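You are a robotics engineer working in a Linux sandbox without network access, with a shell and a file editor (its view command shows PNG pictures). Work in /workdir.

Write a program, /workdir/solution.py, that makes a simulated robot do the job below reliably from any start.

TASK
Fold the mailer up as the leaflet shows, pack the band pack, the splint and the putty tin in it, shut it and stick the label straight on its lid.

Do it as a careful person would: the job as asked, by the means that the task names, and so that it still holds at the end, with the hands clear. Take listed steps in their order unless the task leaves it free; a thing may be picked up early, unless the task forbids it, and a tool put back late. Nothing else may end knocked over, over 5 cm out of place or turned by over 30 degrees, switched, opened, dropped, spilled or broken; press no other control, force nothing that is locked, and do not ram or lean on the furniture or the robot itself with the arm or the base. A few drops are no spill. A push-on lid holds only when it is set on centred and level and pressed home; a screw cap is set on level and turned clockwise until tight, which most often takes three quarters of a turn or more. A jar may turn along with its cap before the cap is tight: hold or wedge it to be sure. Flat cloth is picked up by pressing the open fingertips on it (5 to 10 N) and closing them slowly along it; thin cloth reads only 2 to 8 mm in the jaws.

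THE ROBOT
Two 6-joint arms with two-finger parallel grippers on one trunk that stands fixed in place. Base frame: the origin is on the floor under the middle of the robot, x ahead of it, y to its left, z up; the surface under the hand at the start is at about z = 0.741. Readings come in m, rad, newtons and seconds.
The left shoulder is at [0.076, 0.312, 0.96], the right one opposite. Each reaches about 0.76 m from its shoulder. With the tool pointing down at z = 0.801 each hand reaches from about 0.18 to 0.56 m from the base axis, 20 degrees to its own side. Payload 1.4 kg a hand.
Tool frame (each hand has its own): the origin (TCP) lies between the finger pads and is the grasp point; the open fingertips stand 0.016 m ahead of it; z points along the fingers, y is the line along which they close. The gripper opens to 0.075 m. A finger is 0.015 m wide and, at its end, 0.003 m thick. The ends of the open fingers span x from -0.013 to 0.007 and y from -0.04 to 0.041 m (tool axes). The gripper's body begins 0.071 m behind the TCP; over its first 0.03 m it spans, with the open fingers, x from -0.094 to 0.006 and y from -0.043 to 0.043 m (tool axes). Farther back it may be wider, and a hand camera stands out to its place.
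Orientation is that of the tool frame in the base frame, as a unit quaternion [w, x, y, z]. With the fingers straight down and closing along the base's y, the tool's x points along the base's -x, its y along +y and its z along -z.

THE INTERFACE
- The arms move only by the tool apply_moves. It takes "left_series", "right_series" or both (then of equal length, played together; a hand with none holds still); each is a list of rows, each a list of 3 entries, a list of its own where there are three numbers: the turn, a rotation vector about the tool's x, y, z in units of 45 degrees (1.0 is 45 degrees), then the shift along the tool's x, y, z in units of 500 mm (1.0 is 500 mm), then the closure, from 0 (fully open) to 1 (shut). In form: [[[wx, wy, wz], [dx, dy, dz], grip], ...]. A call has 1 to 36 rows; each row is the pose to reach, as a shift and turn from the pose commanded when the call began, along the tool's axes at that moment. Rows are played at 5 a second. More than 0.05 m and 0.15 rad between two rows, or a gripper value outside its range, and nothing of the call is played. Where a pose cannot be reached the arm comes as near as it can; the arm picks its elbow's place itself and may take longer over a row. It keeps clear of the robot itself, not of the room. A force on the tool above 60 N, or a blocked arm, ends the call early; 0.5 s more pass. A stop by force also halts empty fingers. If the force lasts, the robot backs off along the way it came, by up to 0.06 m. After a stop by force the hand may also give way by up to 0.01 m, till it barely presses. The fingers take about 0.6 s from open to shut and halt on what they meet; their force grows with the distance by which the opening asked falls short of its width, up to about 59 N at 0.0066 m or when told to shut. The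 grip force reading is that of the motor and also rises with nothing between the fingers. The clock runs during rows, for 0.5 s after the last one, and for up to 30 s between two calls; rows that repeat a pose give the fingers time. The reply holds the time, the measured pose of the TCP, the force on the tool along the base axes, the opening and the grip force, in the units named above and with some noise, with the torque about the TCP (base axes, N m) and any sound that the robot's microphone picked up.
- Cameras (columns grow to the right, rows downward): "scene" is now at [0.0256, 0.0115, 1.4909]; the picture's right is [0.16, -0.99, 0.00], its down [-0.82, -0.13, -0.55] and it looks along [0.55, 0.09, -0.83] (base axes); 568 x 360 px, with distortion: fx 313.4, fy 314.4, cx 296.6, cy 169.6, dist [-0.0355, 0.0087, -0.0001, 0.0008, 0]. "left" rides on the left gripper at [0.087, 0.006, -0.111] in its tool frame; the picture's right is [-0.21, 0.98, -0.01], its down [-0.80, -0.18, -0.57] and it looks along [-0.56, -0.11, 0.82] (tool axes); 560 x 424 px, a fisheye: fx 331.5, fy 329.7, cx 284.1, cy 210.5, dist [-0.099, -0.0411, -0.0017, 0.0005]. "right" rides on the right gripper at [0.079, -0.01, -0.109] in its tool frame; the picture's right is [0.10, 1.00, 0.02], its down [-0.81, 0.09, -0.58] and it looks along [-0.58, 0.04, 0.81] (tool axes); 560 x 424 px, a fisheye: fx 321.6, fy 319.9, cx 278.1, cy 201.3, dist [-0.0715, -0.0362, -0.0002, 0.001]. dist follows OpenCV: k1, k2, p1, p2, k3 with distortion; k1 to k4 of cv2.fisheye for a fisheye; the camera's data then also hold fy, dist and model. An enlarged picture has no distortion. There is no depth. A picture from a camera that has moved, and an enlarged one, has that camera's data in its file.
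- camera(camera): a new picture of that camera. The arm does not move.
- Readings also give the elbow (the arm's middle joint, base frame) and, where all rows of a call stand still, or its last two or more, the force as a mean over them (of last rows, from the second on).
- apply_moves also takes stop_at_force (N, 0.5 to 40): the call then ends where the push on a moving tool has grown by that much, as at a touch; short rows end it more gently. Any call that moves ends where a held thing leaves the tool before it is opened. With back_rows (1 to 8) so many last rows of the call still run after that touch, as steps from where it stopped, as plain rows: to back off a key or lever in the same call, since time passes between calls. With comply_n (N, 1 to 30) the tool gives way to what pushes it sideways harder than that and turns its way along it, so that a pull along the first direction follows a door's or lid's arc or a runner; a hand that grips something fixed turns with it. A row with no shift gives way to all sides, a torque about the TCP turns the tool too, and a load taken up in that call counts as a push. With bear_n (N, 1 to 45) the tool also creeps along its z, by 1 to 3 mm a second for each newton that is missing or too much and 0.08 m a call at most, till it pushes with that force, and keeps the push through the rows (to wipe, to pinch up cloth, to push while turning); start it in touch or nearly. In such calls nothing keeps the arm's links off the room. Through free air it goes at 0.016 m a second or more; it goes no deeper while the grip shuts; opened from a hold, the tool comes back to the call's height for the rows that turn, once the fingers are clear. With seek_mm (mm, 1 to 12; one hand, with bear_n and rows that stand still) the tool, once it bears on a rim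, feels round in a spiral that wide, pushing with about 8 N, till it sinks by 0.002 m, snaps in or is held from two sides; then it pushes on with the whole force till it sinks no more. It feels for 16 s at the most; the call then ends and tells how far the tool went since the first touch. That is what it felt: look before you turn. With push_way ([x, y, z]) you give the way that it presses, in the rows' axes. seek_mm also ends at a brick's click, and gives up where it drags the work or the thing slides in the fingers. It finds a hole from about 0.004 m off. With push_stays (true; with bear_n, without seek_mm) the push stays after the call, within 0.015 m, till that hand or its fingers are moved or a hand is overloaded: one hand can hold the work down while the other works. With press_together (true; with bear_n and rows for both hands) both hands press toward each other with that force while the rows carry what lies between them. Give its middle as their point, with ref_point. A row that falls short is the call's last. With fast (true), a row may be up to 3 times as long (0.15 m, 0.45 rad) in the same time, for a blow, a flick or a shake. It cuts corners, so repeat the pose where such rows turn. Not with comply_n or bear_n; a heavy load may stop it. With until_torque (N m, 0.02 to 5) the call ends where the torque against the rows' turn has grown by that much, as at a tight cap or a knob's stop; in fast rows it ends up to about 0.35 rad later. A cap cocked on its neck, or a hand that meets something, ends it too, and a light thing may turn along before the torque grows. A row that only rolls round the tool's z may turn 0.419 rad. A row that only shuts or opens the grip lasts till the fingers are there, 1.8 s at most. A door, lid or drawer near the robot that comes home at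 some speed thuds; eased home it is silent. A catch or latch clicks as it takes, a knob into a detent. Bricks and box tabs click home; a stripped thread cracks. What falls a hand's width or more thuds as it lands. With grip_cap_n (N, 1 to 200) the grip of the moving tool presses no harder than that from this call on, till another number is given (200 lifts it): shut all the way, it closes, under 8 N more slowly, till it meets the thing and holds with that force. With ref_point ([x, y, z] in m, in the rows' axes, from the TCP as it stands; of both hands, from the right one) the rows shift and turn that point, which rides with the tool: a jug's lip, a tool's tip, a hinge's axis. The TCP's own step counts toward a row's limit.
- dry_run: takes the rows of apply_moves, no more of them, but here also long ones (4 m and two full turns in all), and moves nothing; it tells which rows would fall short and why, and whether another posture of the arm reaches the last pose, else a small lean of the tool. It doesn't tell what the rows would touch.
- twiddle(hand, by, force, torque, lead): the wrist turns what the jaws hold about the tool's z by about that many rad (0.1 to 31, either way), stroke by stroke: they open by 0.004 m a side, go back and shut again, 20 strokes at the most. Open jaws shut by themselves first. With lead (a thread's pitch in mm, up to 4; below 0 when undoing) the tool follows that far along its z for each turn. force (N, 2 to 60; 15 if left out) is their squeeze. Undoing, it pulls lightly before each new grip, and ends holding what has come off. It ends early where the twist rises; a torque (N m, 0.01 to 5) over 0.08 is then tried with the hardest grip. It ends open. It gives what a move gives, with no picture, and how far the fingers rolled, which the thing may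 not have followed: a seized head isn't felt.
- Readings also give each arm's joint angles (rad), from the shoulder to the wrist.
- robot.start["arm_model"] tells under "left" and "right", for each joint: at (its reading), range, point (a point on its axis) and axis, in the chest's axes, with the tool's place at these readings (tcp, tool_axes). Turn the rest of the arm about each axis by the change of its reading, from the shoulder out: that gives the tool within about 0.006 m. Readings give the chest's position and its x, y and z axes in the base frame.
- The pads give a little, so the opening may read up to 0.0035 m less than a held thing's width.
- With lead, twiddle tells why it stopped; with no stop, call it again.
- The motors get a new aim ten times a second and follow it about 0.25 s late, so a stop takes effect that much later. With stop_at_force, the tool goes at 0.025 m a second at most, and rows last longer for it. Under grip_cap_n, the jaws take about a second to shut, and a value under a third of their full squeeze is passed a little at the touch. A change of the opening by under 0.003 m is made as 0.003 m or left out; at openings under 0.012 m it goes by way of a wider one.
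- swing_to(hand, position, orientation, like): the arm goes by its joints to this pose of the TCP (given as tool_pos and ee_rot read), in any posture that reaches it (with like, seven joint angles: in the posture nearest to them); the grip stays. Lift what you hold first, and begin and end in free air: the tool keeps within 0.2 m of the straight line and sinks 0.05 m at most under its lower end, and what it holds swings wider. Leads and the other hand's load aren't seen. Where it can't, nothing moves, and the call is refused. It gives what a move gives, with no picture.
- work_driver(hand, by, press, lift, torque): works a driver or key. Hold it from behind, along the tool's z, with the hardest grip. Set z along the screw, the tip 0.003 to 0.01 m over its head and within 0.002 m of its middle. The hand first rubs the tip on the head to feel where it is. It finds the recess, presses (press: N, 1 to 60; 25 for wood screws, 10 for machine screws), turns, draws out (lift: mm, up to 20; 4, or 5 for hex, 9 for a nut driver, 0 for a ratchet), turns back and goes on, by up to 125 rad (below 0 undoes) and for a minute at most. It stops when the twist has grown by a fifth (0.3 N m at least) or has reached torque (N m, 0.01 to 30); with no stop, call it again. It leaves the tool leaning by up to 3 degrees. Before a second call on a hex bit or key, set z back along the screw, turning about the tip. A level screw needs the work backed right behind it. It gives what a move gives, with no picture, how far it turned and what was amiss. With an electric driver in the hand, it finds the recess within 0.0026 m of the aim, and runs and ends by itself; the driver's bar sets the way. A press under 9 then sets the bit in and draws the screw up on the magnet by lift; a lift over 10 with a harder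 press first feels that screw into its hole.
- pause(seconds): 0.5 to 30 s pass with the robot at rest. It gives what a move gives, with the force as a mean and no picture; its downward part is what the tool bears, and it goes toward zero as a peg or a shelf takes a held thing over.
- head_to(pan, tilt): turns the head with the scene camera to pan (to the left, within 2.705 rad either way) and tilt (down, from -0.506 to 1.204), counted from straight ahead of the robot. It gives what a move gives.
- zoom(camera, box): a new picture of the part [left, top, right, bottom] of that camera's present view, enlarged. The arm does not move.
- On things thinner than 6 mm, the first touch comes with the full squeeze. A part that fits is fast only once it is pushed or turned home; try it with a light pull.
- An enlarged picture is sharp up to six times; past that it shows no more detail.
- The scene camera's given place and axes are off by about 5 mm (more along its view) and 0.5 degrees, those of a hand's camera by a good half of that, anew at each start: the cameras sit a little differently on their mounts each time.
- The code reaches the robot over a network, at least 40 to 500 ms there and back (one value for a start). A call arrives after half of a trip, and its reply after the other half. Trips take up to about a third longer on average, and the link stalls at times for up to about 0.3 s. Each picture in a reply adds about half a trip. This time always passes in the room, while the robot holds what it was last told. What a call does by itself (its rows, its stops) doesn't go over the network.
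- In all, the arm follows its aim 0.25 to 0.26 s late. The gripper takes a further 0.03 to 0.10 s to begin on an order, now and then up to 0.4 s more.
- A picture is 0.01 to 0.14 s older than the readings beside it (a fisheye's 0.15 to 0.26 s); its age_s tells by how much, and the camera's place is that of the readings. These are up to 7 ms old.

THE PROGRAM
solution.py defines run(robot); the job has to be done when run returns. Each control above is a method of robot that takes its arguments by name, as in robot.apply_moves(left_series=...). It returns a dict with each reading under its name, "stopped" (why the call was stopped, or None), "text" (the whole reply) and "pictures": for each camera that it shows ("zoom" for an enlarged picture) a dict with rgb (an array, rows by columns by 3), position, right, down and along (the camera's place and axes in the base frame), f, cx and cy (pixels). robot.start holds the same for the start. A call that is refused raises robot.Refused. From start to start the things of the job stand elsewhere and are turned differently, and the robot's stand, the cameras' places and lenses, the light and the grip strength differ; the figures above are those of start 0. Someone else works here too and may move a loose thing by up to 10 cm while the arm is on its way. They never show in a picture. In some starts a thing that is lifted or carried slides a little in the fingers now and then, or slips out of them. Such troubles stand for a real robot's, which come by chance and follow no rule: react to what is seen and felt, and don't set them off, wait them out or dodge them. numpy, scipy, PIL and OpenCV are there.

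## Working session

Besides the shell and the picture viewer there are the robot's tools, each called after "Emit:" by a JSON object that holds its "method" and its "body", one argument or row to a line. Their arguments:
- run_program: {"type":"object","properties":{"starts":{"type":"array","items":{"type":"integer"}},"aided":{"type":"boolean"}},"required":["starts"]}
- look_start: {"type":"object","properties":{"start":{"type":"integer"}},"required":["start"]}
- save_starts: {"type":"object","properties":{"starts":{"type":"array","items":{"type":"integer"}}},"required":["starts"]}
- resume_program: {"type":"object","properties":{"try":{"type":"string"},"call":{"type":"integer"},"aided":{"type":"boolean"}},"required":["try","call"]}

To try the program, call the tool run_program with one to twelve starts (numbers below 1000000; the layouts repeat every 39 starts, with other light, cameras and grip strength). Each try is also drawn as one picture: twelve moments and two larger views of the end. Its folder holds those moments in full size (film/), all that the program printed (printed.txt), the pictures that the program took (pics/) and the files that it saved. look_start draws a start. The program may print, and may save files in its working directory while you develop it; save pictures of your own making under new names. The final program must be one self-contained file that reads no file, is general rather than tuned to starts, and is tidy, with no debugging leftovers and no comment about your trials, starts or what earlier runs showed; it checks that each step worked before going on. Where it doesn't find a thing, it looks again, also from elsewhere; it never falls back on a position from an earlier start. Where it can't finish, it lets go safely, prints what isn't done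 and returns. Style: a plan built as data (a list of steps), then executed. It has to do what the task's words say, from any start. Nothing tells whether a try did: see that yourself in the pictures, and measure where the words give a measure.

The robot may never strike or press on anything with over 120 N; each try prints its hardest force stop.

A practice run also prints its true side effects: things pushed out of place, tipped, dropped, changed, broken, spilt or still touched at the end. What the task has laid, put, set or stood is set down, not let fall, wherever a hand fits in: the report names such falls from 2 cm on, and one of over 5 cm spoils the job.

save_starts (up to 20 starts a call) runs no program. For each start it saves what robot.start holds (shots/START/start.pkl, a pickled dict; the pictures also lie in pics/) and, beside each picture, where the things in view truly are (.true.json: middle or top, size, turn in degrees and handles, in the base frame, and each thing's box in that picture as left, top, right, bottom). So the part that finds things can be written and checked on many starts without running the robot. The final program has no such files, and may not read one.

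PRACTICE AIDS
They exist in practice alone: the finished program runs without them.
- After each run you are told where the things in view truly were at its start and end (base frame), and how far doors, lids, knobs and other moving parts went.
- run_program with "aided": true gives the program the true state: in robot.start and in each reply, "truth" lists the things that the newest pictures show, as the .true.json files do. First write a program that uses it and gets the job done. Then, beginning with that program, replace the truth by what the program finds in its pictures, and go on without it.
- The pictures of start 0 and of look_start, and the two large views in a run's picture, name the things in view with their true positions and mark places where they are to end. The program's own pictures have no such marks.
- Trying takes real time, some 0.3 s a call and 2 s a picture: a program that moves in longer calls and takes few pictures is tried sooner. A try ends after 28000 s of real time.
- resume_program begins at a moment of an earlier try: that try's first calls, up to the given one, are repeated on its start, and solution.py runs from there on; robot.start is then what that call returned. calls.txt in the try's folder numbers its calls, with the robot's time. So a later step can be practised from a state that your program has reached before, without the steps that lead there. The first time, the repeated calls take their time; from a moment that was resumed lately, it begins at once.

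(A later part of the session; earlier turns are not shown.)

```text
truly, at the end (base frame, m): mailer middle [0.407, 0.038, 0.737], turned -95.0 degrees; putty tin middle [0.42, 0.031, 0.749], turned 20.0 degrees; label middle [0.406, 0.022, 0.8], turned -94.0 degrees; mailer left wall top middle [0.415, 0.138, 0.801], turned to 79.3 degrees (shut 90.0, open 0.0); mailer left front ear middle [0.38, 0.141, 0.768], turned to 89.6 degrees (shut 90.0, open 0.0); mailer left outer wall middle [0.415, 0.141, 0.769], turned to 89.7 degrees (shut 90.0, open 0.0); mailer left inner wall middle [0.414, 0.134, 0.771], turned to 99.9 degrees (shut 90.0, open 0.0); mailer left lid wing middle [0.414, 0.13, 0.775], turned to 89.1 degrees (shut 90.0, open 0.0)
truly, parts that move: mailer right outer wall turns from 90 (shut) to 0 (open) degrees: 0 at the start, 0 to 92.1 on the way, 89.6 at the end; mailer right wall top turns from 90 (shut) to 0 (open) degrees: 0 at the start, -0.1 to 80.2 on the way, 80.2 at the end; mailer left front ear turns from 90 (shut) to 0 (open) degrees: -0 at the start, -27 to 147.3 on the way, 89.6 at the end; mailer right inner wall turns from 90 (shut) to 0 (open) degrees: 0 at the start, 0 to 109.3 on the way, 99.1 at the end; mailer right back ear turns from 90 (shut) to 0 (open) degrees: 0 at the start, -36.4 to 141.5 on the way, 89.6 at the end; mailer front wall turns from 90 (shut) to 0 (open) degrees: 0 at the start, 0 to 147.6 on the way, 89.2 at the end; mailer right front ear turns from 90 (shut) to 0 (open) degrees: -0 at the start, -27 to 145.6 on the way, 89.5 at the end; mailer left outer wall turns from 90 (shut) to 0 (open) degrees: 0 at the start, -2.4 to 90.5 on the way, 89.7 at the end

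start 342: the program ran to its end; ended at 1343 s after 594 calls; force stops 0; side effects: none; picture: runs/166_start342/film.png
truly, at the start (base frame, m): mailer middle [0.325, 0.038, 0.738], turned -125.0 degrees; band pack middle [0.474, 0.366, 0.746], turned -76.0 degrees; mailer inside top [0.328, 0.036, 0.74], turned -125.0 degrees; splint middle [0.51, -0.374, 0.746], turned 121.0 degrees; putty tin middle [0.28, 0.357, 0.746], turned 175.0 degrees; label middle [0.571, -0.243, 0.812], turned -78.0 degrees; mailer left front ear middle [0.322, 0.195, 0.738], turned to -0.0 degrees (shut 90.0, open 0.0); mailer left outer wall middle [0.401, 0.15, 0.738], turned to 0.0 degrees (shut 90.0, open 0.0); mailer left wall top middle [0.421, 0.178, 0.738], turned to 0.0 degrees (shut 90.0, open 0.0); mailer left inner wall middle [0.441, 0.206, 0.738], turned to 0.0 degrees (shut 90.0, open 0.0); mailer front wall middle [0.248, 0.091, 0.738], turned to 0.0 degrees (shut 90.0, open 0.0); mailer left back ear middle [0.473, 0.091, 0.738], turned to 0.0 degrees (shut 90.0, open 0.0); mailer back wall middle [0.402, -0.014, 0.738], turned to -0.0 degrees (shut 90.0, open 0.0); mailer left lid wing middle [0.543, 0.028, 0.738], turned to 0.0 degrees (shut 90.0, open 0.0); mailer right front ear middle [0.177, -0.014, 0.738], turned to -0.0 degrees (shut 90.0, open 0.0); mailer lid middle [0.477, -0.066, 0.738], turned to -0.0 degrees (shut 90.0, open 0.0)
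truly, at the end (base frame, m): mailer middle [0.385, 0.04, 0.738], turned -94.0 degrees; putty tin middle [0.385, 0.046, 0.749], turned -126.0 degrees; label middle [0.383, 0.022, 0.801], turned -94.0 degrees; mailer left wall top middle [0.392, 0.14, 0.802], turned to 79.7 degrees (shut 90.0, open 0.0); mailer left front ear middle [0.357, 0.143, 0.769], turned to 89.6 degrees (shut 90.0, open 0.0); mailer left outer wall middle [0.392, 0.143, 0.77], turned to 89.7 degrees (shut 90.0, open 0.0); mailer left inner wall middle [0.391, 0.136, 0.772], turned to 99.6 degrees (shut 90.0, open 0.0); mailer left lid wing middle [0.391, 0.132, 0.776], turned to 89.1 degrees (shut 90.0, open 0.0)
truly, parts that move: mailer left front ear turns from 90 (shut) to 0 (open) degrees: -0 at the start, -21.6 to 151 on the way, 89.6 at the end; mailer left outer wall turns from 90 (shut) to 0 (open) degrees: 0 at the start, 0 to 91.3 on the way, 89.7 at the end; mailer left wall top turns from 90 (shut) to 0 (open) degrees: 0 at the start, 0 to 79.7 on the way, 79.7 at the end; mailer left inner wall turns from 90 (shut) to 0 (open) degrees: 0 at the start, 0 to 105.5 on the way, 99.6 at the end; mailer front wall turns from 90 (shut) to 0 (open) degrees: 0 at the start, 0 to 145.8 on the way, 89.2 at the end; mailer left back ear turns from 90 (shut) to 0 (open) degrees: 0 at the start, -23.8 to 140.7 on the way, 89.6 at the end; mailer back wall turns from 90 (shut) to 0 (open) degrees: -0 at the start, -1.4 to 148.5 on the way, 91.1 at the end; mailer left lid wing turns from 90 (shut) to 0 (open) degrees: 0 at the start, 0 to 143.3 on the way, 89.1 at the end
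```

```bash
cd /workdir; python3 tools/sum.py 'runs/166_*' | cut -c1-420
```

```text
166_start313 Done. END [1856s #757] real 2880 cpu 142
    stand back wall up#192 x3 dd | stand front wall up#266 x4 ddd | fold tuck flap#645 x2
166_start316 Done. END [1414s #639] real 2166 cpu 111
    lift front wall#122 x2
166_start327 Done. END [1515s #687] real 2383 cpu 121
    lift front wall#156 x2 | crease left side#344 x2
166_start328 Done. END [1793s #773] real 2630 cpu 118
    stand back wall up#154 x1 d fingers do not get down beside the band pack @bring_to>set_aside>carry. | pack band pack#440 x7 d
166_start329 Done. END [1423s #607] real 2205 cpu 102
    crease right side#309 x2
166_start331 Not done: pack the putty tin; bend the lid's END [1544s #669] real 2083 cpu 123
    pack splint#465 x2 | pack putty tin#510 x9 ddddd a hand was stopped in its stroke @. / fingers do not get down beside the putty tin @pack>carry. / left hand was stopped on its way @carry>begin>travel.
166_start334 Done. END [1641s #671] real 2451 cpu 118
    AGAIN stand front wall up#350 x2 d | pack band pack#460 x2  band pack is not between the fingers @pack>carry>feel. | pack putty tin#523 x2  putty tin is not between the fingers @pack>carry>feel.
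166_start336 Done. END [1411s #573] real 2185 cpu 103
    
166_start338 Done. END [1483s #636] real 2322 cpu 109
    
166_start340 Not done: find the things; gauge the left ha END [76s #124] real 116 cpu 5
    find things#0 x5  putty tin is not to be seen @survey>find_item>search.
166_start341 Done. END [1440s #620] real 2220 cpu 104
    
166_start342 Done. END [1342s #594] real 2084 cpu 99
    pack splint#406 x2
```

```bash
cd /workdir; sed -n '1,/^def whiteness/p' src/survey.py | head -125; grep -v STEP runs/166_start340/log.txt | head -6 | cut -c1-150; ls runs/166_start340/pics | grep png | head -14 | tr '\n' ' '
```

```text
# ---------------------------------------------------------------- seeing the other things

@dataclass
class Item:
    place: np.ndarray  # under its middle, x along its long side
    size: np.ndarray


# About how large the things are (mm); the range of their print's hue (degrees, see hues) and its least strength.
ITEMS = {"band pack": ((81, 48, 18.5), (105, 143, 0.5)), "splint": ((71, 42, 18), (30, 78, 0.68)),
         "putty tin": ((52, 52, 19), (-25, 42, 0.6))}
TIN = "putty tin"
LABEL = np.array([110, 92, 0]) * MM
FEEDER = np.array([124, 148, 75]) * MM
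FEEDER_FOOT = pose(None, (0, 0.025, -FEEDER[2]))

CELL = 4 * MM
GRID = np.stack(np.meshgrid(np.arange(0, 1.1, CELL), np.arange(-0.8, 0.8, CELL), [0], indexing="ij"), -1)[:, :, 0]


def cells(points):
    index = np.clip(((points - GRID[0, 0])[..., :2] / CELL).round().astype(int), 0, np.array(GRID.shape[:2]) - 1)
    return index[..., 0], index[..., 1]


def distances(*clouds):
    """For each cell of the table, how far it is from the nearest of some points, seen from above."""
    free = np.ones(GRID.shape[:2], np.uint8)
    for cloud in clouds:
        free[cells(cloud)] = 0
    return np.minimum(cv2.distanceTransform(free, cv2.DIST_L2, 5), 1000) * CELL


def box_points(T, size, step=0.02):
    """Points on the sides and top of a box that stands on the origin of T."""
    grid = np.stack(np.meshgrid(*[np.linspace(-0.5, 0.5, 2 + int(s / step)) for s in size]), -1).reshape(-1, 3)
    grid = grid[(np.abs(grid).max(1) == 0.5) & (grid[:, 2] > -0.5)]
    return apply(T, (grid + [0, 0, 0.5]) * size)


def rim_of(size, round_=False):
    """Points round a rectangle or an ellipse, and the outward direction at each."""
    corners = rot(np.outer(np.arange(24) * 15 * DEG, EZ)) @ EX if round_ else [(-1, -1, 0), (1, -1, 0), (1, 1, 0), (-1, 1, 0)]
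    points, ways = along_outline(np.array(corners) / 2, 0.06)
    return points * size, np.cross(ways, EZ)


def hues(rgb):
    """Red over green, green over blue and brightness, as logarithms."""
    return np.log(rgb + 6) @ np.array([(1, 0, 1 / 3), (-1, 1, 1 / 3), (0, -1, 1 / 3)], np.float32)


def ground_hue(hue):
    """The commonest of the warm and fairly bright hues, which is the table's."""
    seen = hue[::3, ::3].reshape(-1, 3)
    warm = (seen[:, 0] + seen[:, 1] > 0.1) & (seen[:, 2] > np.percentile(seen[:, 2], 30))
    return np.median(seen[warm] if warm.any() else seen, 0)


def table_hue(view, height):
    return ground_hue(hues(sample(view.rgb, view.project(GRID[90:170, 90:310] + height * EZ))))


def print_of(name, hue):
    """Where a picture has the colour of a thing's print. In a pale picture, a weaker colour will do."""
    (low, high, least), angle = ITEMS[name][1], np.arctan2(hue[..., 1], hue[..., 0]) / DEG
    least = min(least, math.hypot(*ground_hue(hue)[:2]) + 0.27)
    return (angle > low) & (angle < high) & (np.hypot(hue[..., 0], hue[..., 1]) > least)


def near_edge(view, height, table, inland):
    """The table's near edge, as x at y = 0 and its slope, given a point that lies on the table."""
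    ys, xs, slopes = np.linspace(-0.55, 0.55, 90), np.arange(0.14, 0.45, 0.003), np.arange(-0.3, 0.3, 0.01)
    scores = []
    for slope in slopes:
        off = hues(sample(view.rgb, view.project(np.stack(np.broadcast_arrays(xs[:, None] + slope * ys, ys, height), -1)))) - table
        before, beyond, farther = off[:-10], off[4:-6], off[10:]
        on_table = (np.linalg.norm(beyond / (0.14, 0.14, 0.8), axis=2) < 1) & (np.linalg.norm(beyond - farther, axis=2) < 0.12)
        possible = xs[2:-8] < max(0.23, inland @ (1, -slope, 0))
        scores.append(np.mean(on_table * np.minimum(np.linalg.norm(beyond - before, axis=2), 0.2), 1) * (0.1 + xs[2:-8]) * possible)
    k, j = np.unravel_index(np.argmax(scores), np.shape(scores))
    return xs[j + 2], slopes[k]


def standing_things(view, height, known):
    """Points of the leaflet, which leans back from the near side of whatever else is on the far part of the table."""
    hidden = np.zeros(view.rgb.shape[:2], np.uint8)
    for cloud in known:
        outline = cv2.convexHull(view.project(np.vstack([cloud, cloud * (1, 1, 0) + height * EZ])).astype(np.int32))
        cv2.polylines(cv2.fillConvexPoly(hidden, outline, 1), [outline], True, 1, 9)
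    off = hues(view.rgb) - table_hue(view, height)
    lines = cv2.morphologyEx(off[..., 2].astype(np.float32), cv2.MORPH_GRADIENT, np.ones((3, 3))) > 0.17
    strange = ((np.hypot(off[..., 0], off[..., 1]) > 0.15) | (off[..., 2] > 0.45) | lines) & (hidden == 0)
    mask = sample(closed(strange, 11).astype(np.uint8), view.project(GRID + height * EZ))
    mask = cv2.morphologyEx(mask * (GRID[..., 0] > 0.5) * (np.abs(GRID[..., 1]) < 0.55), cv2.MORPH_OPEN, np.ones((7, 7)))
    mask = np.any([part for part in blobs(mask, 1200) if part[-40:].any()] or [0 * mask], 0)
    columns = np.flatnonzero(mask.any(0))[::4]
    feet = GRID[minimum_filter1d(mask.argmax(0)[columns], 5), columns]
    return (feet[feet[:, 0] < 0.88, None] + height * EZ + np.outer(np.arange(0.01, 0.33, 0.03), (0.33, 0, 1))).reshape(-1, 3)


def best_rectangle(view, gain, middle, reach, size, yaws, cell=2 * MM):
    """The level rectangle near a point that covers most gain, and its mean gain."""
    offsets = np.arange(-reach, reach + cell / 2, cell)
    points = middle + np.stack(np.meshgrid(offsets, offsets, [0], indexing="ij"), -1)[:, :, 0]
    pixels, half = view.project(points), int(0.55 * math.hypot(*size[:2]) / cell) + 3
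    flat, patch = sample(gain, pixels) * view.inside(pixels), points[:2 * half + 1, :2 * half + 1] - points[half, half]
    found = []
    for yaw in np.array(yaws) * DEG:
        out = np.max(np.abs(patch @ rot(EZ * yaw))[..., :2] - size[:2] / 2, -1)
        inner, ring = out < 0, (out > cell) & (out < cell + 0.006)
        gains = cv2.filter2D(flat, -1, (inner / inner.sum() - 0.5 * ring / ring.sum()).astype(np.float32))
        found.append((gains.max(), level(*points.reshape(-1, 3)[gains.argmax()], yaw)))
    return max(found, key=lambda entry: entry[0])[::-1]


def spot_item(view, name, height):
    """About where a thing may lie. The tin is coloured all over; the cartons are white with a stripe."""
    points = view.on_plane(np.moveaxis(np.indices(view.size), 0, -1).swapaxes(0, 1), height + 0.015)
    near_by = (np.hypot(points[..., 0], points[..., 1]) < 0.95) & (points[..., 0] > 0.15) & (np.abs(points[..., 1]) < 0.65)
    for part in blobs(closed(print_of(name, hues(view.rgb)) & near_by, 5), 8):
        spot = points[part].mean(0)
        pixel = math.dist(spot, view.pose[:3, 3]) / view.focal[0]
  BLANK [379 36 756] -97 err[4 5] 0.4 dz6.4 edge 0.242 0.00
  LABEL [633 -179 831] -84 err[4 6] 0.4 dz6.8
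  ITEM band pack [612 399 756] 164 err[1 5] -0.5 size[83 49 19] [84 49 18] tilt 0 in [-387 189 0] -99
  ITEM splint [454 432 756] 9 err[2 4] 0.7 size[67 40 17] [66 40 18] tilt 0 in [-402 29 0] 105
  ITEM putty tin NOT FOUND
PRINT Could not find the things: the putty tin is not to be seen @survey>find_item>search.
000_left.png 000_right.png 000_scene.png 006_scene.png 007_scene.png 008_zoom.png 009_scene.png 010_zoom.png 011_scene.png 012_zoom.png 013_scene.png 014_zoom.png 015_scene.png 016_zoom.png 
```

```bash
cd /workdir; sed -n '/^def spot_item/,/^def whiteness/p' src/survey.py | tail -n +7; ls runs/166_start340/pics | grep png | sed -n '14,24p' | tr '\n' ' '; python3 - <<E
import cv2,numpy as np,glob
F=sorted(glob.glob('/workdir/runs/166_start340/pics/*.png'))[12:15]
print(F);cv2.imwrite('/workdir/tmp/m.png',np.hstack([cv2.resize(cv2.imread(f),(440,279)) for f in F]))
E
```

```text
        pixel = math.dist(spot, view.pose[:3, 3]) / view.focal[0]
        width = 2 * pixel * cv2.distanceTransform(binary_fill_holes(part).astype(np.uint8), cv2.DIST_L2, 5).max()
        if 6e-5 < part.sum() * pixel ** 2 < 5e-3 and (width > 0.034) == (name == TIN):
            apart, white = np.linalg.norm(points - spot, axis=2), view.rgb.min(-1) + 6
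            on, around = white[part | (apart < 0.035)], white[part | (np.abs(apart - 0.08) < 0.02)]
            if name == TIN or np.percentile(on, 93) > 1.1 * np.percentile(around, 75):
                yield spot


def fit_item(view, name, about_at, height, table):
    """A thing's place and size from a close view, on whichever face it lies; or None."""
    hue = hues(view.rgb)
    off, own = hue - table, print_of(name, hue)
    marked = np.hypot(np.hypot(off[..., 0], off[..., 1]) / 0.24, np.maximum(off[..., 2] - 0.08, 0) / 0.3)
    marked = np.minimum(marked, 1) * (greenness(view.rgb) < 0.12 * view.rgb[..., 0]) * (own | (off[..., 2] > -0.9))
    marked[np.any([print_of(other, hue) for other in ITEMS if other != name], 0) & ~own] = 0
    if name == TIN:
        marked = binary_fill_holes(own)
    marked = cv2.GaussianBlur(cv2.morphologyEx(marked.astype(np.float32), cv2.MORPH_CLOSE, np.ones((9, 9))), (0, 0), 1.2)
    usual, found = np.array(ITEMS[name][0]) * MM, []
    for order, liking in (((0, 1, 2), 0.25), ((0, 2, 1), 0), ((1, 2, 0), -0.1))[:1 if name == TIN else 3]:
        size = usual[list(order)]
        top, gain = best_rectangle(view, marked + np.float32(0.3) * own, np.append(about_at[:2], height + 0.7 * size[2]),
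                                   0.07, size, range(0, 180, 6))
        found.append((gain + liking, size, top))
    _, size, top = max(found, key=lambda entry: entry[0])
    round_ = size[0] == size[1]
    points, outward = rim_of(size, round_)
    turned_away = np.sum(outward * (apply(inverse(top), view.pose[:3, 3]) - points), 1) < 0
    points[:, 2] = size[2] * np.where(turned_away, 1, 0.6 * round_)
    x, agree = fit_outline(view, 40 * marked, lambda x: apply(level(x[0], x[1], height, x[2]), x[3] * np.array([points, points + MM * outward])),
                           np.array([*top[:2, 3], yaw_of(top), 1]), np.array([0.01, 0.01, 0.1, 0.05]), (14, 9, 6, 4))
    return Item(level(x[0], x[1], height, x[2]), x[3] * size) if agree.mean() > 0.35 else None


def whiteness(view, table):
016_zoom.png 017_zoom.png 020_scene.png 021_scene.png 022_zoom.png 023_zoom.png 026_scene.png 027_scene.png 028_zoom.png 029_zoom.png 032_scene.png ['/workdir/runs/166_start340/pics/015_scene.png', '/workdir/runs/166_start340/pics/016_zoom.png', '/workdir/runs/166_start340/pics/017_zoom.png']
```

View /workdir/tmp/m.png

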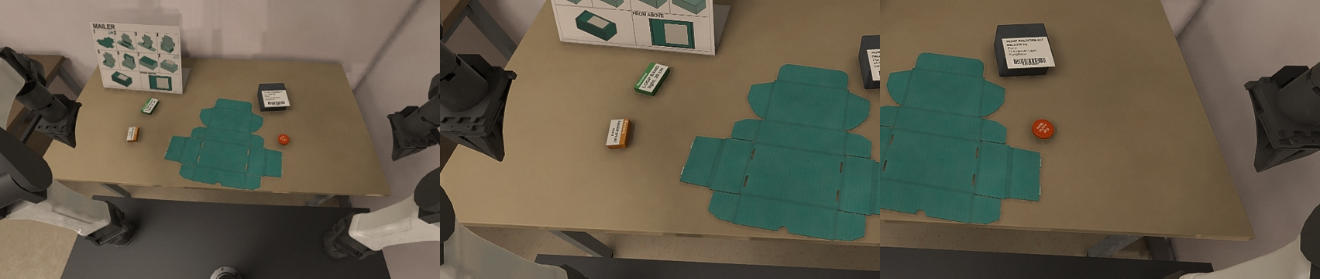

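Emit:
{"method": "save_starts", "body": {
  "starts": [1020,1021,1022,1023,1024,1025,1026,1027,1028,1029,1030,1031,1032,1033,1034,1035,1036,1037,1038,340]
}}

```text
shots/1020: start.pkl, pics/000_scene.true.json, pics/000_right.true.json, pics/000_left.true.json
shots/1021: start.pkl, pics/000_scene.true.json, pics/000_right.true.json, pics/000_left.true.json
shots/1022: start.pkl, pics/000_scene.true.json, pics/000_right.true.json, pics/000_left.true.json
shots/1023: start.pkl, pics/000_scene.true.json, pics/000_right.true.json, pics/000_left.true.json
shots/1024: start.pkl, pics/000_scene.true.json, pics/000_right.true.json, pics/000_left.true.json
shots/1025: start.pkl, pics/000_scene.true.json, pics/000_right.true.json, pics/000_left.true.json
shots/1026: start.pkl, pics/000_scene.true.json, pics/000_right.true.json, pics/000_left.true.json
shots/1027: start.pkl, pics/000_scene.true.json, pics/000_right.true.json, pics/000_left.true.json
shots/1028: start.pkl, pics/000_scene.true.json, pics/000_right.true.json, pics/000_left.true.json
shots/1029: start.pkl, pics/000_scene.true.json, pics/000_right.true.json, pics/000_left.true.json
shots/1030: start.pkl, pics/000_scene.true.json, pics/000_right.true.json, pics/000_left.true.json
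shots/1031: start.pkl, pics/000_scene.true.json, pics/000_right.true.json, pics/000_left.true.json
shots/1032: start.pkl, pics/000_scene.true.json, pics/000_right.true.json, pics/000_left.true.json
shots/1033: start.pkl, pics/000_scene.true.json, pics/000_right.true.json, pics/000_left.true.json
shots/1034: start.pkl, pics/000_scene.true.json, pics/000_right.true.json, pics/000_left.true.json
shots/1035: start.pkl, pics/000_scene.true.json, pics/000_right.true.json, pics/000_left.true.json
shots/1036: start.pkl, pics/000_scene.true.json, pics/000_right.true.json, pics/000_left.true.json
shots/1037: start.pkl, pics/000_scene.true.json, pics/000_right.true.json, pics/000_left.true.json
shots/1038: start.pkl, pics/000_scene.true.json, pics/000_right.true.json, pics/000_left.true.json
shots/340: start.pkl, pics/000_scene.true.json, pics/000_right.true.json, pics/000_left.true.json
```

```bash
cd /workdir; ls tools | tr '\n' ' '; ls shots | wc -l; grep -l "spot_item" tools/* tmp/*.py 2>/dev/null | head
```

```text
bads.py cal1.py cal2.py cal3.py cal4.py diag.py dry.py dryan.py dryan2.py dryan3.py dryan4.py ed.py edges.pkl eye.py fake.py feas.py fmap.py fsn.py geo.py kin0.py lag.py lay.py layouts.py lidv.py looks.py mont.py peeks.py pic.py rect0.py res.py sil.py stubs.py sum.py surv.py top.py top2.py trk.py v1.py ways.py 80
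tools/surv.py
tmp/col2.py
tmp/sol154.py
tmp/solution_dev.py
tmp/solution_f.py
tmp/t5.py
```

```bash
cd /workdir; cat tmp/col2.py | head -40; ls runs/166_start340/pics | grep -c true; ls runs/166_start340
```

```text
import sys,re;sys.path.insert(0,'/workdir/tools')
from surv import *
old=S.print_of
def new(name,hue,d=float(sys.argv[1])):
    (low, high, least), angle = ITEMS[name][1], np.arctan2(hue[..., 1], hue[..., 0]) / DEG
    st=np.hypot(hue[..., 0], hue[..., 1]);warm=st[hue[...,0]+hue[...,1]>.15]
    return (angle > low) & (angle < high) & (st > min(least,np.median(warm)+d))
seen=set();tot=np.zeros((2,2),int)
for d in sorted(glob.glob('/workdir/runs/*'),key=lambda d:-int(d.split('/')[-1].split('_')[0])):
    st=int(d.split('start')[1])
    if st in seen or not os.path.exists(d+'/log.txt'): continue
    L=open(d+'/log.txt').read().split('STEP')
    if len(L)<2 or 'BLANK' not in L[1]: continue
    h=int(re.search(r'BLANK \[\S+ \S+ (\d+)',L[1])[1])*MM
    P={n:np.array([int(x),int(y)])*MM for n,x,y in re.findall(r'ITEM (\w+ ?\w+) \[(\S+) (\S+)',L[1])}
    if st==327:P['splint']=np.array([.568,.254])
    F=[f for f in sorted(glob.glob(d+'/pics/0[01]*.png')) if ('scene' in f or 'zoom' in f) and '000' not in f[-14:]]
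    if not F: continue
    seen.add(st)
    for f in F:
        v=View(load(f))
        for n in P:
            r=[]
            for k,fn in enumerate((old,new)):
                S.print_of=fn;c=[math.dist(s[:2],P[n])<.05 for s in spot_item(v,n,h)];tot[k]+=any(c),len(c)-sum(c);r.append((any(c),len(c)-sum(c)))
            if r[1][1]>r[0][1] or r[0][0]>r[1][0]: print(d[14:],f[-13:-4],n,r,[(s[:2]*1e3).astype(int).tolist() for s in spot_item(v,n,h)][:3],{k[:2]:(p*1e3).astype(int).tolist() for k,p in P.items() if k!='band pack'})
print(len(seen),tot)
0
calls.txt
film
film.png
log.txt
pics
printed.txt
snaps.pkl
solution.py
```

```bash
cd /workdir && wc -l src/*.py && cat src/survey.py
```

```text
    77 src/blank.py
   263 src/core.py
   373 src/fold.py
   104 src/label.py
   222 src/look.py
   435 src/motion.py
   182 src/pack.py
   111 src/plan.py
   143 src/shut.py
   259 src/sight.py
   159 src/slide.py
   177 src/survey.py
   302 src/work.py
  2807 total


# ---------------------------------------------------------------- seeing the other things

@dataclass
class Item:
    place: np.ndarray  # under its middle, x along its long side
    size: np.ndarray


# About how large the things are (mm); the range of their print's hue (degrees, see hues) and its least strength.
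ITEMS = {"band pack": ((81, 48, 18.5), (105, 143, 0.5)), "splint": ((71, 42, 18), (30, 78, 0.68)),
         "putty tin": ((52, 52, 19), (-25, 42, 0.6))}
TIN = "putty tin"
LABEL = np.array([110, 92, 0]) * MM
FEEDER = np.array([124, 148, 75]) * MM
FEEDER_FOOT = pose(None, (0, 0.025, -FEEDER[2]))

CELL = 4 * MM
GRID = np.stack(np.meshgrid(np.arange(0, 1.1, CELL), np.arange(-0.8, 0.8, CELL), [0], indexing="ij"), -1)[:, :, 0]


def cells(points):
    index = np.clip(((points - GRID[0, 0])[..., :2] / CELL).round().astype(int), 0, np.array(GRID.shape[:2]) - 1)
    return index[..., 0], index[..., 1]


def distances(*clouds):
    """For each cell of the table, how far it is from the nearest of some points, seen from above."""
    free = np.ones(GRID.shape[:2], np.uint8)
    for cloud in clouds:
        free[cells(cloud)] = 0
    return np.minimum(cv2.distanceTransform(free, cv2.DIST_L2, 5), 1000) * CELL


def box_points(T, size, step=0.02):
    """Points on the sides and top of a box that stands on the origin of T."""
    grid = np.stack(np.meshgrid(*[np.linspace(-0.5, 0.5, 2 + int(s / step)) for s in size]), -1).reshape(-1, 3)
    grid = grid[(np.abs(grid).max(1) == 0.5) & (grid[:, 2] > -0.5)]
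    return apply(T, (grid + [0, 0, 0.5]) * size)


def rim_of(size, round_=False):
    """Points round a rectangle or an ellipse, and the outward direction at each."""
    corners = rot(np.outer(np.arange(24) * 15 * DEG, EZ)) @ EX if round_ else [(-1, -1, 0), (1, -1, 0), (1, 1, 0), (-1, 1, 0)]
    points, ways = along_outline(np.array(corners) / 2, 0.06)
    return points * size, np.cross(ways, EZ)


def hues(rgb):
    """Red over green, green over blue and brightness, as logarithms."""
    return np.log(rgb + 6) @ np.array([(1, 0, 1 / 3), (-1, 1, 1 / 3), (0, -1, 1 / 3)], np.float32)


def ground_hue(hue):
    """The commonest of the warm and fairly bright hues, which is the table's."""
    seen = hue[::3, ::3].reshape(-1, 3)
    warm = (seen[:, 0] + seen[:, 1] > 0.1) & (seen[:, 2] > np.percentile(seen[:, 2], 30))
    return np.median(seen[warm] if warm.any() else seen, 0)


def table_hue(view, height):
    return ground_hue(hues(sample(view.rgb, view.project(GRID[90:170, 90:310] + height * EZ))))


def print_of(name, hue):
    """Where a picture has the colour of a thing's print. In a pale picture, a weaker colour will do."""
    (low, high, least), angle = ITEMS[name][1], np.arctan2(hue[..., 1], hue[..., 0]) / DEG
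    least = min(least, math.hypot(*ground_hue(hue)[:2]) + 0.27)
    return (angle > low) & (angle < high) & (np.hypot(hue[..., 0], hue[..., 1]) > least)


def near_edge(view, height, table, inland):
    """The table's near edge, as x at y = 0 and its slope, given a point that lies on the table."""
    ys, xs, slopes = np.linspace(-0.55, 0.55, 90), np.arange(0.14, 0.45, 0.003), np.arange(-0.3, 0.3, 0.01)
    scores = []
    for slope in slopes:
        off = hues(sample(view.rgb, view.project(np.stack(np.broadcast_arrays(xs[:, None] + slope * ys, ys, height), -1)))) - table
        before, beyond, farther = off[:-10], off[4:-6], off[10:]
        on_table = (np.linalg.norm(beyond / (0.14, 0.14, 0.8), axis=2) < 1) & (np.linalg.norm(beyond - farther, axis=2) < 0.12)
        possible = xs[2:-8] < max(0.23, inland @ (1, -slope, 0))
        scores.append(np.mean(on_table * np.minimum(np.linalg.norm(beyond - before, axis=2), 0.2), 1) * (0.1 + xs[2:-8]) * possible)
    k, j = np.unravel_index(np.argmax(scores), np.shape(scores))
    return xs[j + 2], slopes[k]


def standing_things(view, height, known):
    """Points of the leaflet, which leans back from the near side of whatever else is on the far part of the table."""
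    hidden = np.zeros(view.rgb.shape[:2], np.uint8)
    for cloud in known:
        outline = cv2.convexHull(view.project(np.vstack([cloud, cloud * (1, 1, 0) + height * EZ])).astype(np.int32))
        cv2.polylines(cv2.fillConvexPoly(hidden, outline, 1), [outline], True, 1, 9)
    off = hues(view.rgb) - table_hue(view, height)
    lines = cv2.morphologyEx(off[..., 2].astype(np.float32), cv2.MORPH_GRADIENT, np.ones((3, 3))) > 0.17
    strange = ((np.hypot(off[..., 0], off[..., 1]) > 0.15) | (off[..., 2] > 0.45) | lines) & (hidden == 0)
    mask = sample(closed(strange, 11).astype(np.uint8), view.project(GRID + height * EZ))
    mask = cv2.morphologyEx(mask * (GRID[..., 0] > 0.5) * (np.abs(GRID[..., 1]) < 0.55), cv2.MORPH_OPEN, np.ones((7, 7)))
    mask = np.any([part for part in blobs(mask, 1200) if part[-40:].any()] or [0 * mask], 0)
    columns = np.flatnonzero(mask.any(0))[::4]
    feet = GRID[minimum_filter1d(mask.argmax(0)[columns], 5), columns]
    return (feet[feet[:, 0] < 0.88, None] + height * EZ + np.outer(np.arange(0.01, 0.33, 0.03), (0.33, 0, 1))).reshape(-1, 3)


def best_rectangle(view, gain, middle, reach, size, yaws, cell=2 * MM):
    """The level rectangle near a point that covers most gain, and its mean gain."""
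    offsets = np.arange(-reach, reach + cell / 2, cell)
    points = middle + np.stack(np.meshgrid(offsets, offsets, [0], indexing="ij"), -1)[:, :, 0]
    pixels, half = view.project(points), int(0.55 * math.hypot(*size[:2]) / cell) + 3
    flat, patch = sample(gain, pixels) * view.inside(pixels), points[:2 * half + 1, :2 * half + 1] - points[half, half]
    found = []
    for yaw in np.array(yaws) * DEG:
        out = np.max(np.abs(patch @ rot(EZ * yaw))[..., :2] - size[:2] / 2, -1)
        inner, ring = out < 0, (out > cell) & (out < cell + 0.006)
        gains = cv2.filter2D(flat, -1, (inner / inner.sum() - 0.5 * ring / ring.sum()).astype(np.float32))
        found.append((gains.max(), level(*points.reshape(-1, 3)[gains.argmax()], yaw)))
    return max(found, key=lambda entry: entry[0])[::-1]


def spot_item(view, name, height):
    """About where a thing may lie. The tin is coloured all over; the cartons are white with a stripe."""
    points = view.on_plane(np.moveaxis(np.indices(view.size), 0, -1).swapaxes(0, 1), height + 0.015)
    near_by = (np.hypot(points[..., 0], points[..., 1]) < 0.95) & (points[..., 0] > 0.15) & (np.abs(points[..., 1]) < 0.65)
    for part in blobs(closed(print_of(name, hues(view.rgb)) & near_by, 5), 8):
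        spot = points[part].mean(0)
        pixel = math.dist(spot, view.pose[:3, 3]) / view.focal[0]
        width = 2 * pixel * cv2.distanceTransform(binary_fill_holes(part).astype(np.uint8), cv2.DIST_L2, 5).max()
        if 6e-5 < part.sum() * pixel ** 2 < 5e-3 and (width > 0.034) == (name == TIN):
            apart, white = np.linalg.norm(points - spot, axis=2), view.rgb.min(-1) + 6
            on, around = white[part | (apart < 0.035)], white[part | (np.abs(apart - 0.08) < 0.02)]
            if name == TIN or np.percentile(on, 93) > 1.1 * np.percentile(around, 75):
                yield spot


def fit_item(view, name, about_at, height, table):
    """A thing's place and size from a close view, on whichever face it lies; or None."""
    hue = hues(view.rgb)
    off, own = hue - table, print_of(name, hue)
    marked = np.hypot(np.hypot(off[..., 0], off[..., 1]) / 0.24, np.maximum(off[..., 2] - 0.08, 0) / 0.3)
    marked = np.minimum(marked, 1) * (greenness(view.rgb) < 0.12 * view.rgb[..., 0]) * (own | (off[..., 2] > -0.9))
    marked[np.any([print_of(other, hue) for other in ITEMS if other != name], 0) & ~own] = 0
    if name == TIN:
        marked = binary_fill_holes(own)
    marked = cv2.GaussianBlur(cv2.morphologyEx(marked.astype(np.float32), cv2.MORPH_CLOSE, np.ones((9, 9))), (0, 0), 1.2)
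    usual, found = np.array(ITEMS[name][0]) * MM, []
    for order, liking in (((0, 1, 2), 0.25), ((0, 2, 1), 0), ((1, 2, 0), -0.1))[:1 if name == TIN else 3]:
        size = usual[list(order)]
        top, gain = best_rectangle(view, marked + np.float32(0.3) * own, np.append(about_at[:2], height + 0.7 * size[2]),
                                   0.07, size, range(0, 180, 6))
        found.append((gain + liking, size, top))
    _, size, top = max(found, key=lambda entry: entry[0])
    round_ = size[0] == size[1]
    points, outward = rim_of(size, round_)
    turned_away = np.sum(outward * (apply(inverse(top), view.pose[:3, 3]) - points), 1) < 0
    points[:, 2] = size[2] * np.where(turned_away, 1, 0.6 * round_)
    x, agree = fit_outline(view, 40 * marked, lambda x: apply(level(x[0], x[1], height, x[2]), x[3] * np.array([points, points + MM * outward])),
                           np.array([*top[:2, 3], yaw_of(top), 1]), np.array([0.01, 0.01, 0.1, 0.05]), (14, 9, 6, 4))
    return Item(level(x[0], x[1], height, x[2]), x[3] * size) if agree.mean() > 0.35 else None


def whiteness(view, table):
    return np.clip((hues(cv2.dilate(view.rgb, np.ones((3, 3))))[..., 2] - table[2] + 0.6) / 1.0, 0, 1).astype(np.float32)


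def spot_label(view, height, table):
    """About where the white label lies on its dark feeder, or None."""
    gain = whiteness(view, table) + 0.6 * tealness(view.rgb)
    place, gain = best_rectangle(view, gain, np.array([0.55, 0, height + FEEDER[2]]), 0.55, LABEL + 0.006, range(-180, 0, 8), 5 * MM)
    return place if gain > 0.5 else None


def fit_label(view, guess):
    """The label's pose from a close view, or None."""
    points, outward = rim_of(LABEL)
    light = cv2.morphologyEx(view.rgb.min(-1), cv2.MORPH_CLOSE, np.ones((11, 11)))
    x, agree = fit_outline(view, light, lambda x: apply(level(*x), [points, points + MM * outward]),
                           np.array([*guess[:3, 3], yaw_of(guess)]), np.array([0.01, 0.01, 0.0003, 0.1]), (24, 14, 8, 4, 3))
    return level(*x) if agree.mean() > 0.55 else None
```

```bash
cd /workdir && cat tmp/col2.py; cat tools/surv.py; ls shots | tr '\n' ' '; python3 -c "
import json;print(json.dumps(json.load(open('shots/1000/pics/000_scene.true.json')))[:1800])"
```

```text
import sys,re;sys.path.insert(0,'/workdir/tools')
from surv import *
old=S.print_of
def new(name,hue,d=float(sys.argv[1])):
    (low, high, least), angle = ITEMS[name][1], np.arctan2(hue[..., 1], hue[..., 0]) / DEG
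    st=np.hypot(hue[..., 0], hue[..., 1]);warm=st[hue[...,0]+hue[...,1]>.15]
    return (angle > low) & (angle < high) & (st > min(least,np.median(warm)+d))
seen=set();tot=np.zeros((2,2),int)
for d in sorted(glob.glob('/workdir/runs/*'),key=lambda d:-int(d.split('/')[-1].split('_')[0])):
    st=int(d.split('start')[1])
    if st in seen or not os.path.exists(d+'/log.txt'): continue
    L=open(d+'/log.txt').read().split('STEP')
    if len(L)<2 or 'BLANK' not in L[1]: continue
    h=int(re.search(r'BLANK \[\S+ \S+ (\d+)',L[1])[1])*MM
    P={n:np.array([int(x),int(y)])*MM for n,x,y in re.findall(r'ITEM (\w+ ?\w+) \[(\S+) (\S+)',L[1])}
    if st==327:P['splint']=np.array([.568,.254])
    F=[f for f in sorted(glob.glob(d+'/pics/0[01]*.png')) if ('scene' in f or 'zoom' in f) and '000' not in f[-14:]]
    if not F: continue
    seen.add(st)
    for f in F:
        v=View(load(f))
        for n in P:
            r=[]
            for k,fn in enumerate((old,new)):
                S.print_of=fn;c=[math.dist(s[:2],P[n])<.05 for s in spot_item(v,n,h)];tot[k]+=any(c),len(c)-sum(c);r.append((any(c),len(c)-sum(c)))
            if r[1][1]>r[0][1] or r[0][0]>r[1][0]: print(d[14:],f[-13:-4],n,r,[(s[:2]*1e3).astype(int).tolist() for s in spot_item(v,n,h)][:3],{k[:2]:(p*1e3).astype(int).tolist() for k,p in P.items() if k!='band pack'})
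print(len(seen),tot)
import sys,glob,json;sys.path.insert(0,'/workdir/tools')
from fake import *
from solution import *
from builtins import print
def load(f):
    p=json.load(open(f[:-3]+'json'));p['rgb']=cv2.imread(f)[...,::-1].copy();return p
if __name__=='__main__':
  ims=[]
  for d in sorted(glob.glob('/workdir/runs/'+sys.argv[1])):
    st=int(d.split('start')[1]);f=Fake(st%39);f.start['pictures']['scene']=p=load(sorted(glob.glob(d+'/pics/*scene.png'))[1]);b=Bench(Rig(f));S.TRUTH.update(f.truth);S.log=lambda *a:0
    try: find_blank(b)
    except Trouble as e: print(st,e);continue
    v=b.eyes.whole;h=b.mailer[2,3];im=p['rgb'][...,::-1].copy()
    def dots(P,c):
        for u in v.project(P).reshape(-1,2): cv2.circle(im,tuple(int(k) for k in u),1,c,-1)
    L=spot_label(v,h,b.table_hue);known=[apply(b.mailer,p[3]) for p in PANELS.values()];s=''
    if L is not None: known.append(box_points(L@FEEDER_FOOT,FEEDER));s+=estr(L,f.truth['label'])
    for n in ITEMS:
        q=next(spot_item(v,n,h),None);t=f.truth[n];s+=f" {n[:4]}{None if q is None else (q[:2]-t['centre'][:2])*1e3}";known.append(box_points(level(*t['centre'][:2],h,t['yaw']*DEG),t['size']))
    lf=standing_things(v,h,known);dots(lf[::10],(0,0,255));dots(np.array([(b.edge[0]+b.edge[1]*y,y,h) for y in np.linspace(-.6,.6,40)]),(0,255,255));dots(apply(b.mailer,RIM[::4]),(255,0,255))
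    E=pickle.load(open('/workdir/tools/edges.pkl','rb'));E[0][st%39]=b.edge;E[1][st%39]=lf;pickle.dump(E,open('/workdir/tools/edges.pkl','wb')) if st<39 else 0
    print(st,'leaf',*((lf.min(0)[:2]*1e3,lf.max(0)[:2]*1e3) if len(lf) else ()),'edge %.3f %.2f'%b.edge);ims.append(cv2.resize(im[:300,30:540],None,fx=.72,fy=.72,interpolation=cv2.INTER_AREA))
  ims+=[ims[0]*0]*(-len(ims)%4);cv2.imwrite('/workdir/tmp/m.jpg',np.vstack([np.hstack(ims[k:k+4]) for k in range(0,len(ims),4)]))
0 1 10 1000 1001 1002 1003 1004 1005 1006 1007 1008 1009 1010 1011 1012 1013 1014 1015 1016 1017 1018 1019 1020 1021 1022 1023 1024 1025 1026 1027 1028 1029 1030 1031 1032 1033 1034 1035 1036 1037 1038 11 12 13 14 15 16 17 18 19 2 20 21 22 23 24 25 26 27 28 29 3 30 31 32 33 34 340 35 36 37 38 39 4 5 6 7 8 9 {"time_s": 0.0, "things": [{"name": "mailer", "centre": [0.447, 0.078, 0.742], "size": [0.206, 0.123, 0.003], "yaw": -120.0, "tilt": 0, "foot_top_z": [0.74, 0.743], "box": [265, 206, 335, 268]}, {"name": "band pack", "centre": [0.415, 0.291, 0.749], "size": [0.081, 0.048, 0.018], "yaw": 13.0, "tilt": 0, "foot_top_z": [0.74, 0.758], "box": [226, 217, 244, 241]}, {"name": "mailer inside", "top": [0.451, 0.076, 0.743], "size": [0.162, 0.096], "yaw": -120.0}, {"name": "splint", "centre": [0.636, 0.293, 0.748], "size": [0.066, 0.04, 0.017], "yaw": -41.0, "tilt": 0, "foot_top_z": [0.74, 0.757], "box": [245, 172, 265, 188]}, {"name": "putty tin", "centre": [0.621, -0.255, 0.749], "size": [0.051, 0.051, 0.018], "yaw": 63.0, "tilt": 0, "foot_top_z": [0.74, 0.758], "box": [392, 202, 408, 216]}, {"name": "label", "centre": [0.739, -0.16, 0.815], "size": [0.11, 0.092, 0.0], "yaw": -96.0, "tilt": 0, "foot_top_z": [0.814, 0.816], "box": [361, 157, 394, 182]}, {"name": "mailer left front ear", "centre": [0.43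, 0.234, 0.742], "handles": [[0.445, 0.251, 0.742]], "moves": "turns", "axis": [0.87, -0.49, 0.0], "pivot": [0.415, 0.211, 0.742], "now": -0.0, "shut_open": [90.0, 0.0], "box": [244, 219, 264, 240]}, {"name": "mailer right inner wall", "centre": [0.347, -0.099, 0.742], "handles": [[0.335, -0.12, 0.742]], "moves": "turns", "axis": [-0.87, 0.49, 0.0], "pivot": [0.362, -0.072, 0.742], "now": 0.0, "shut_open": [90.0, 0.0], "box": [330, 255, 369, 297]}, {"name": "mailer right wall top", "centre": [0.364, -0.07, 0.742], "moves": "turns", "axis": [-0.87, 0.49, 0.0], "pivot": [0.365, -0.067, 0.742], "now": 0.0, "shut_open": [90.0, 0.0], "box": [328, 254, 353, 282]}]}
```

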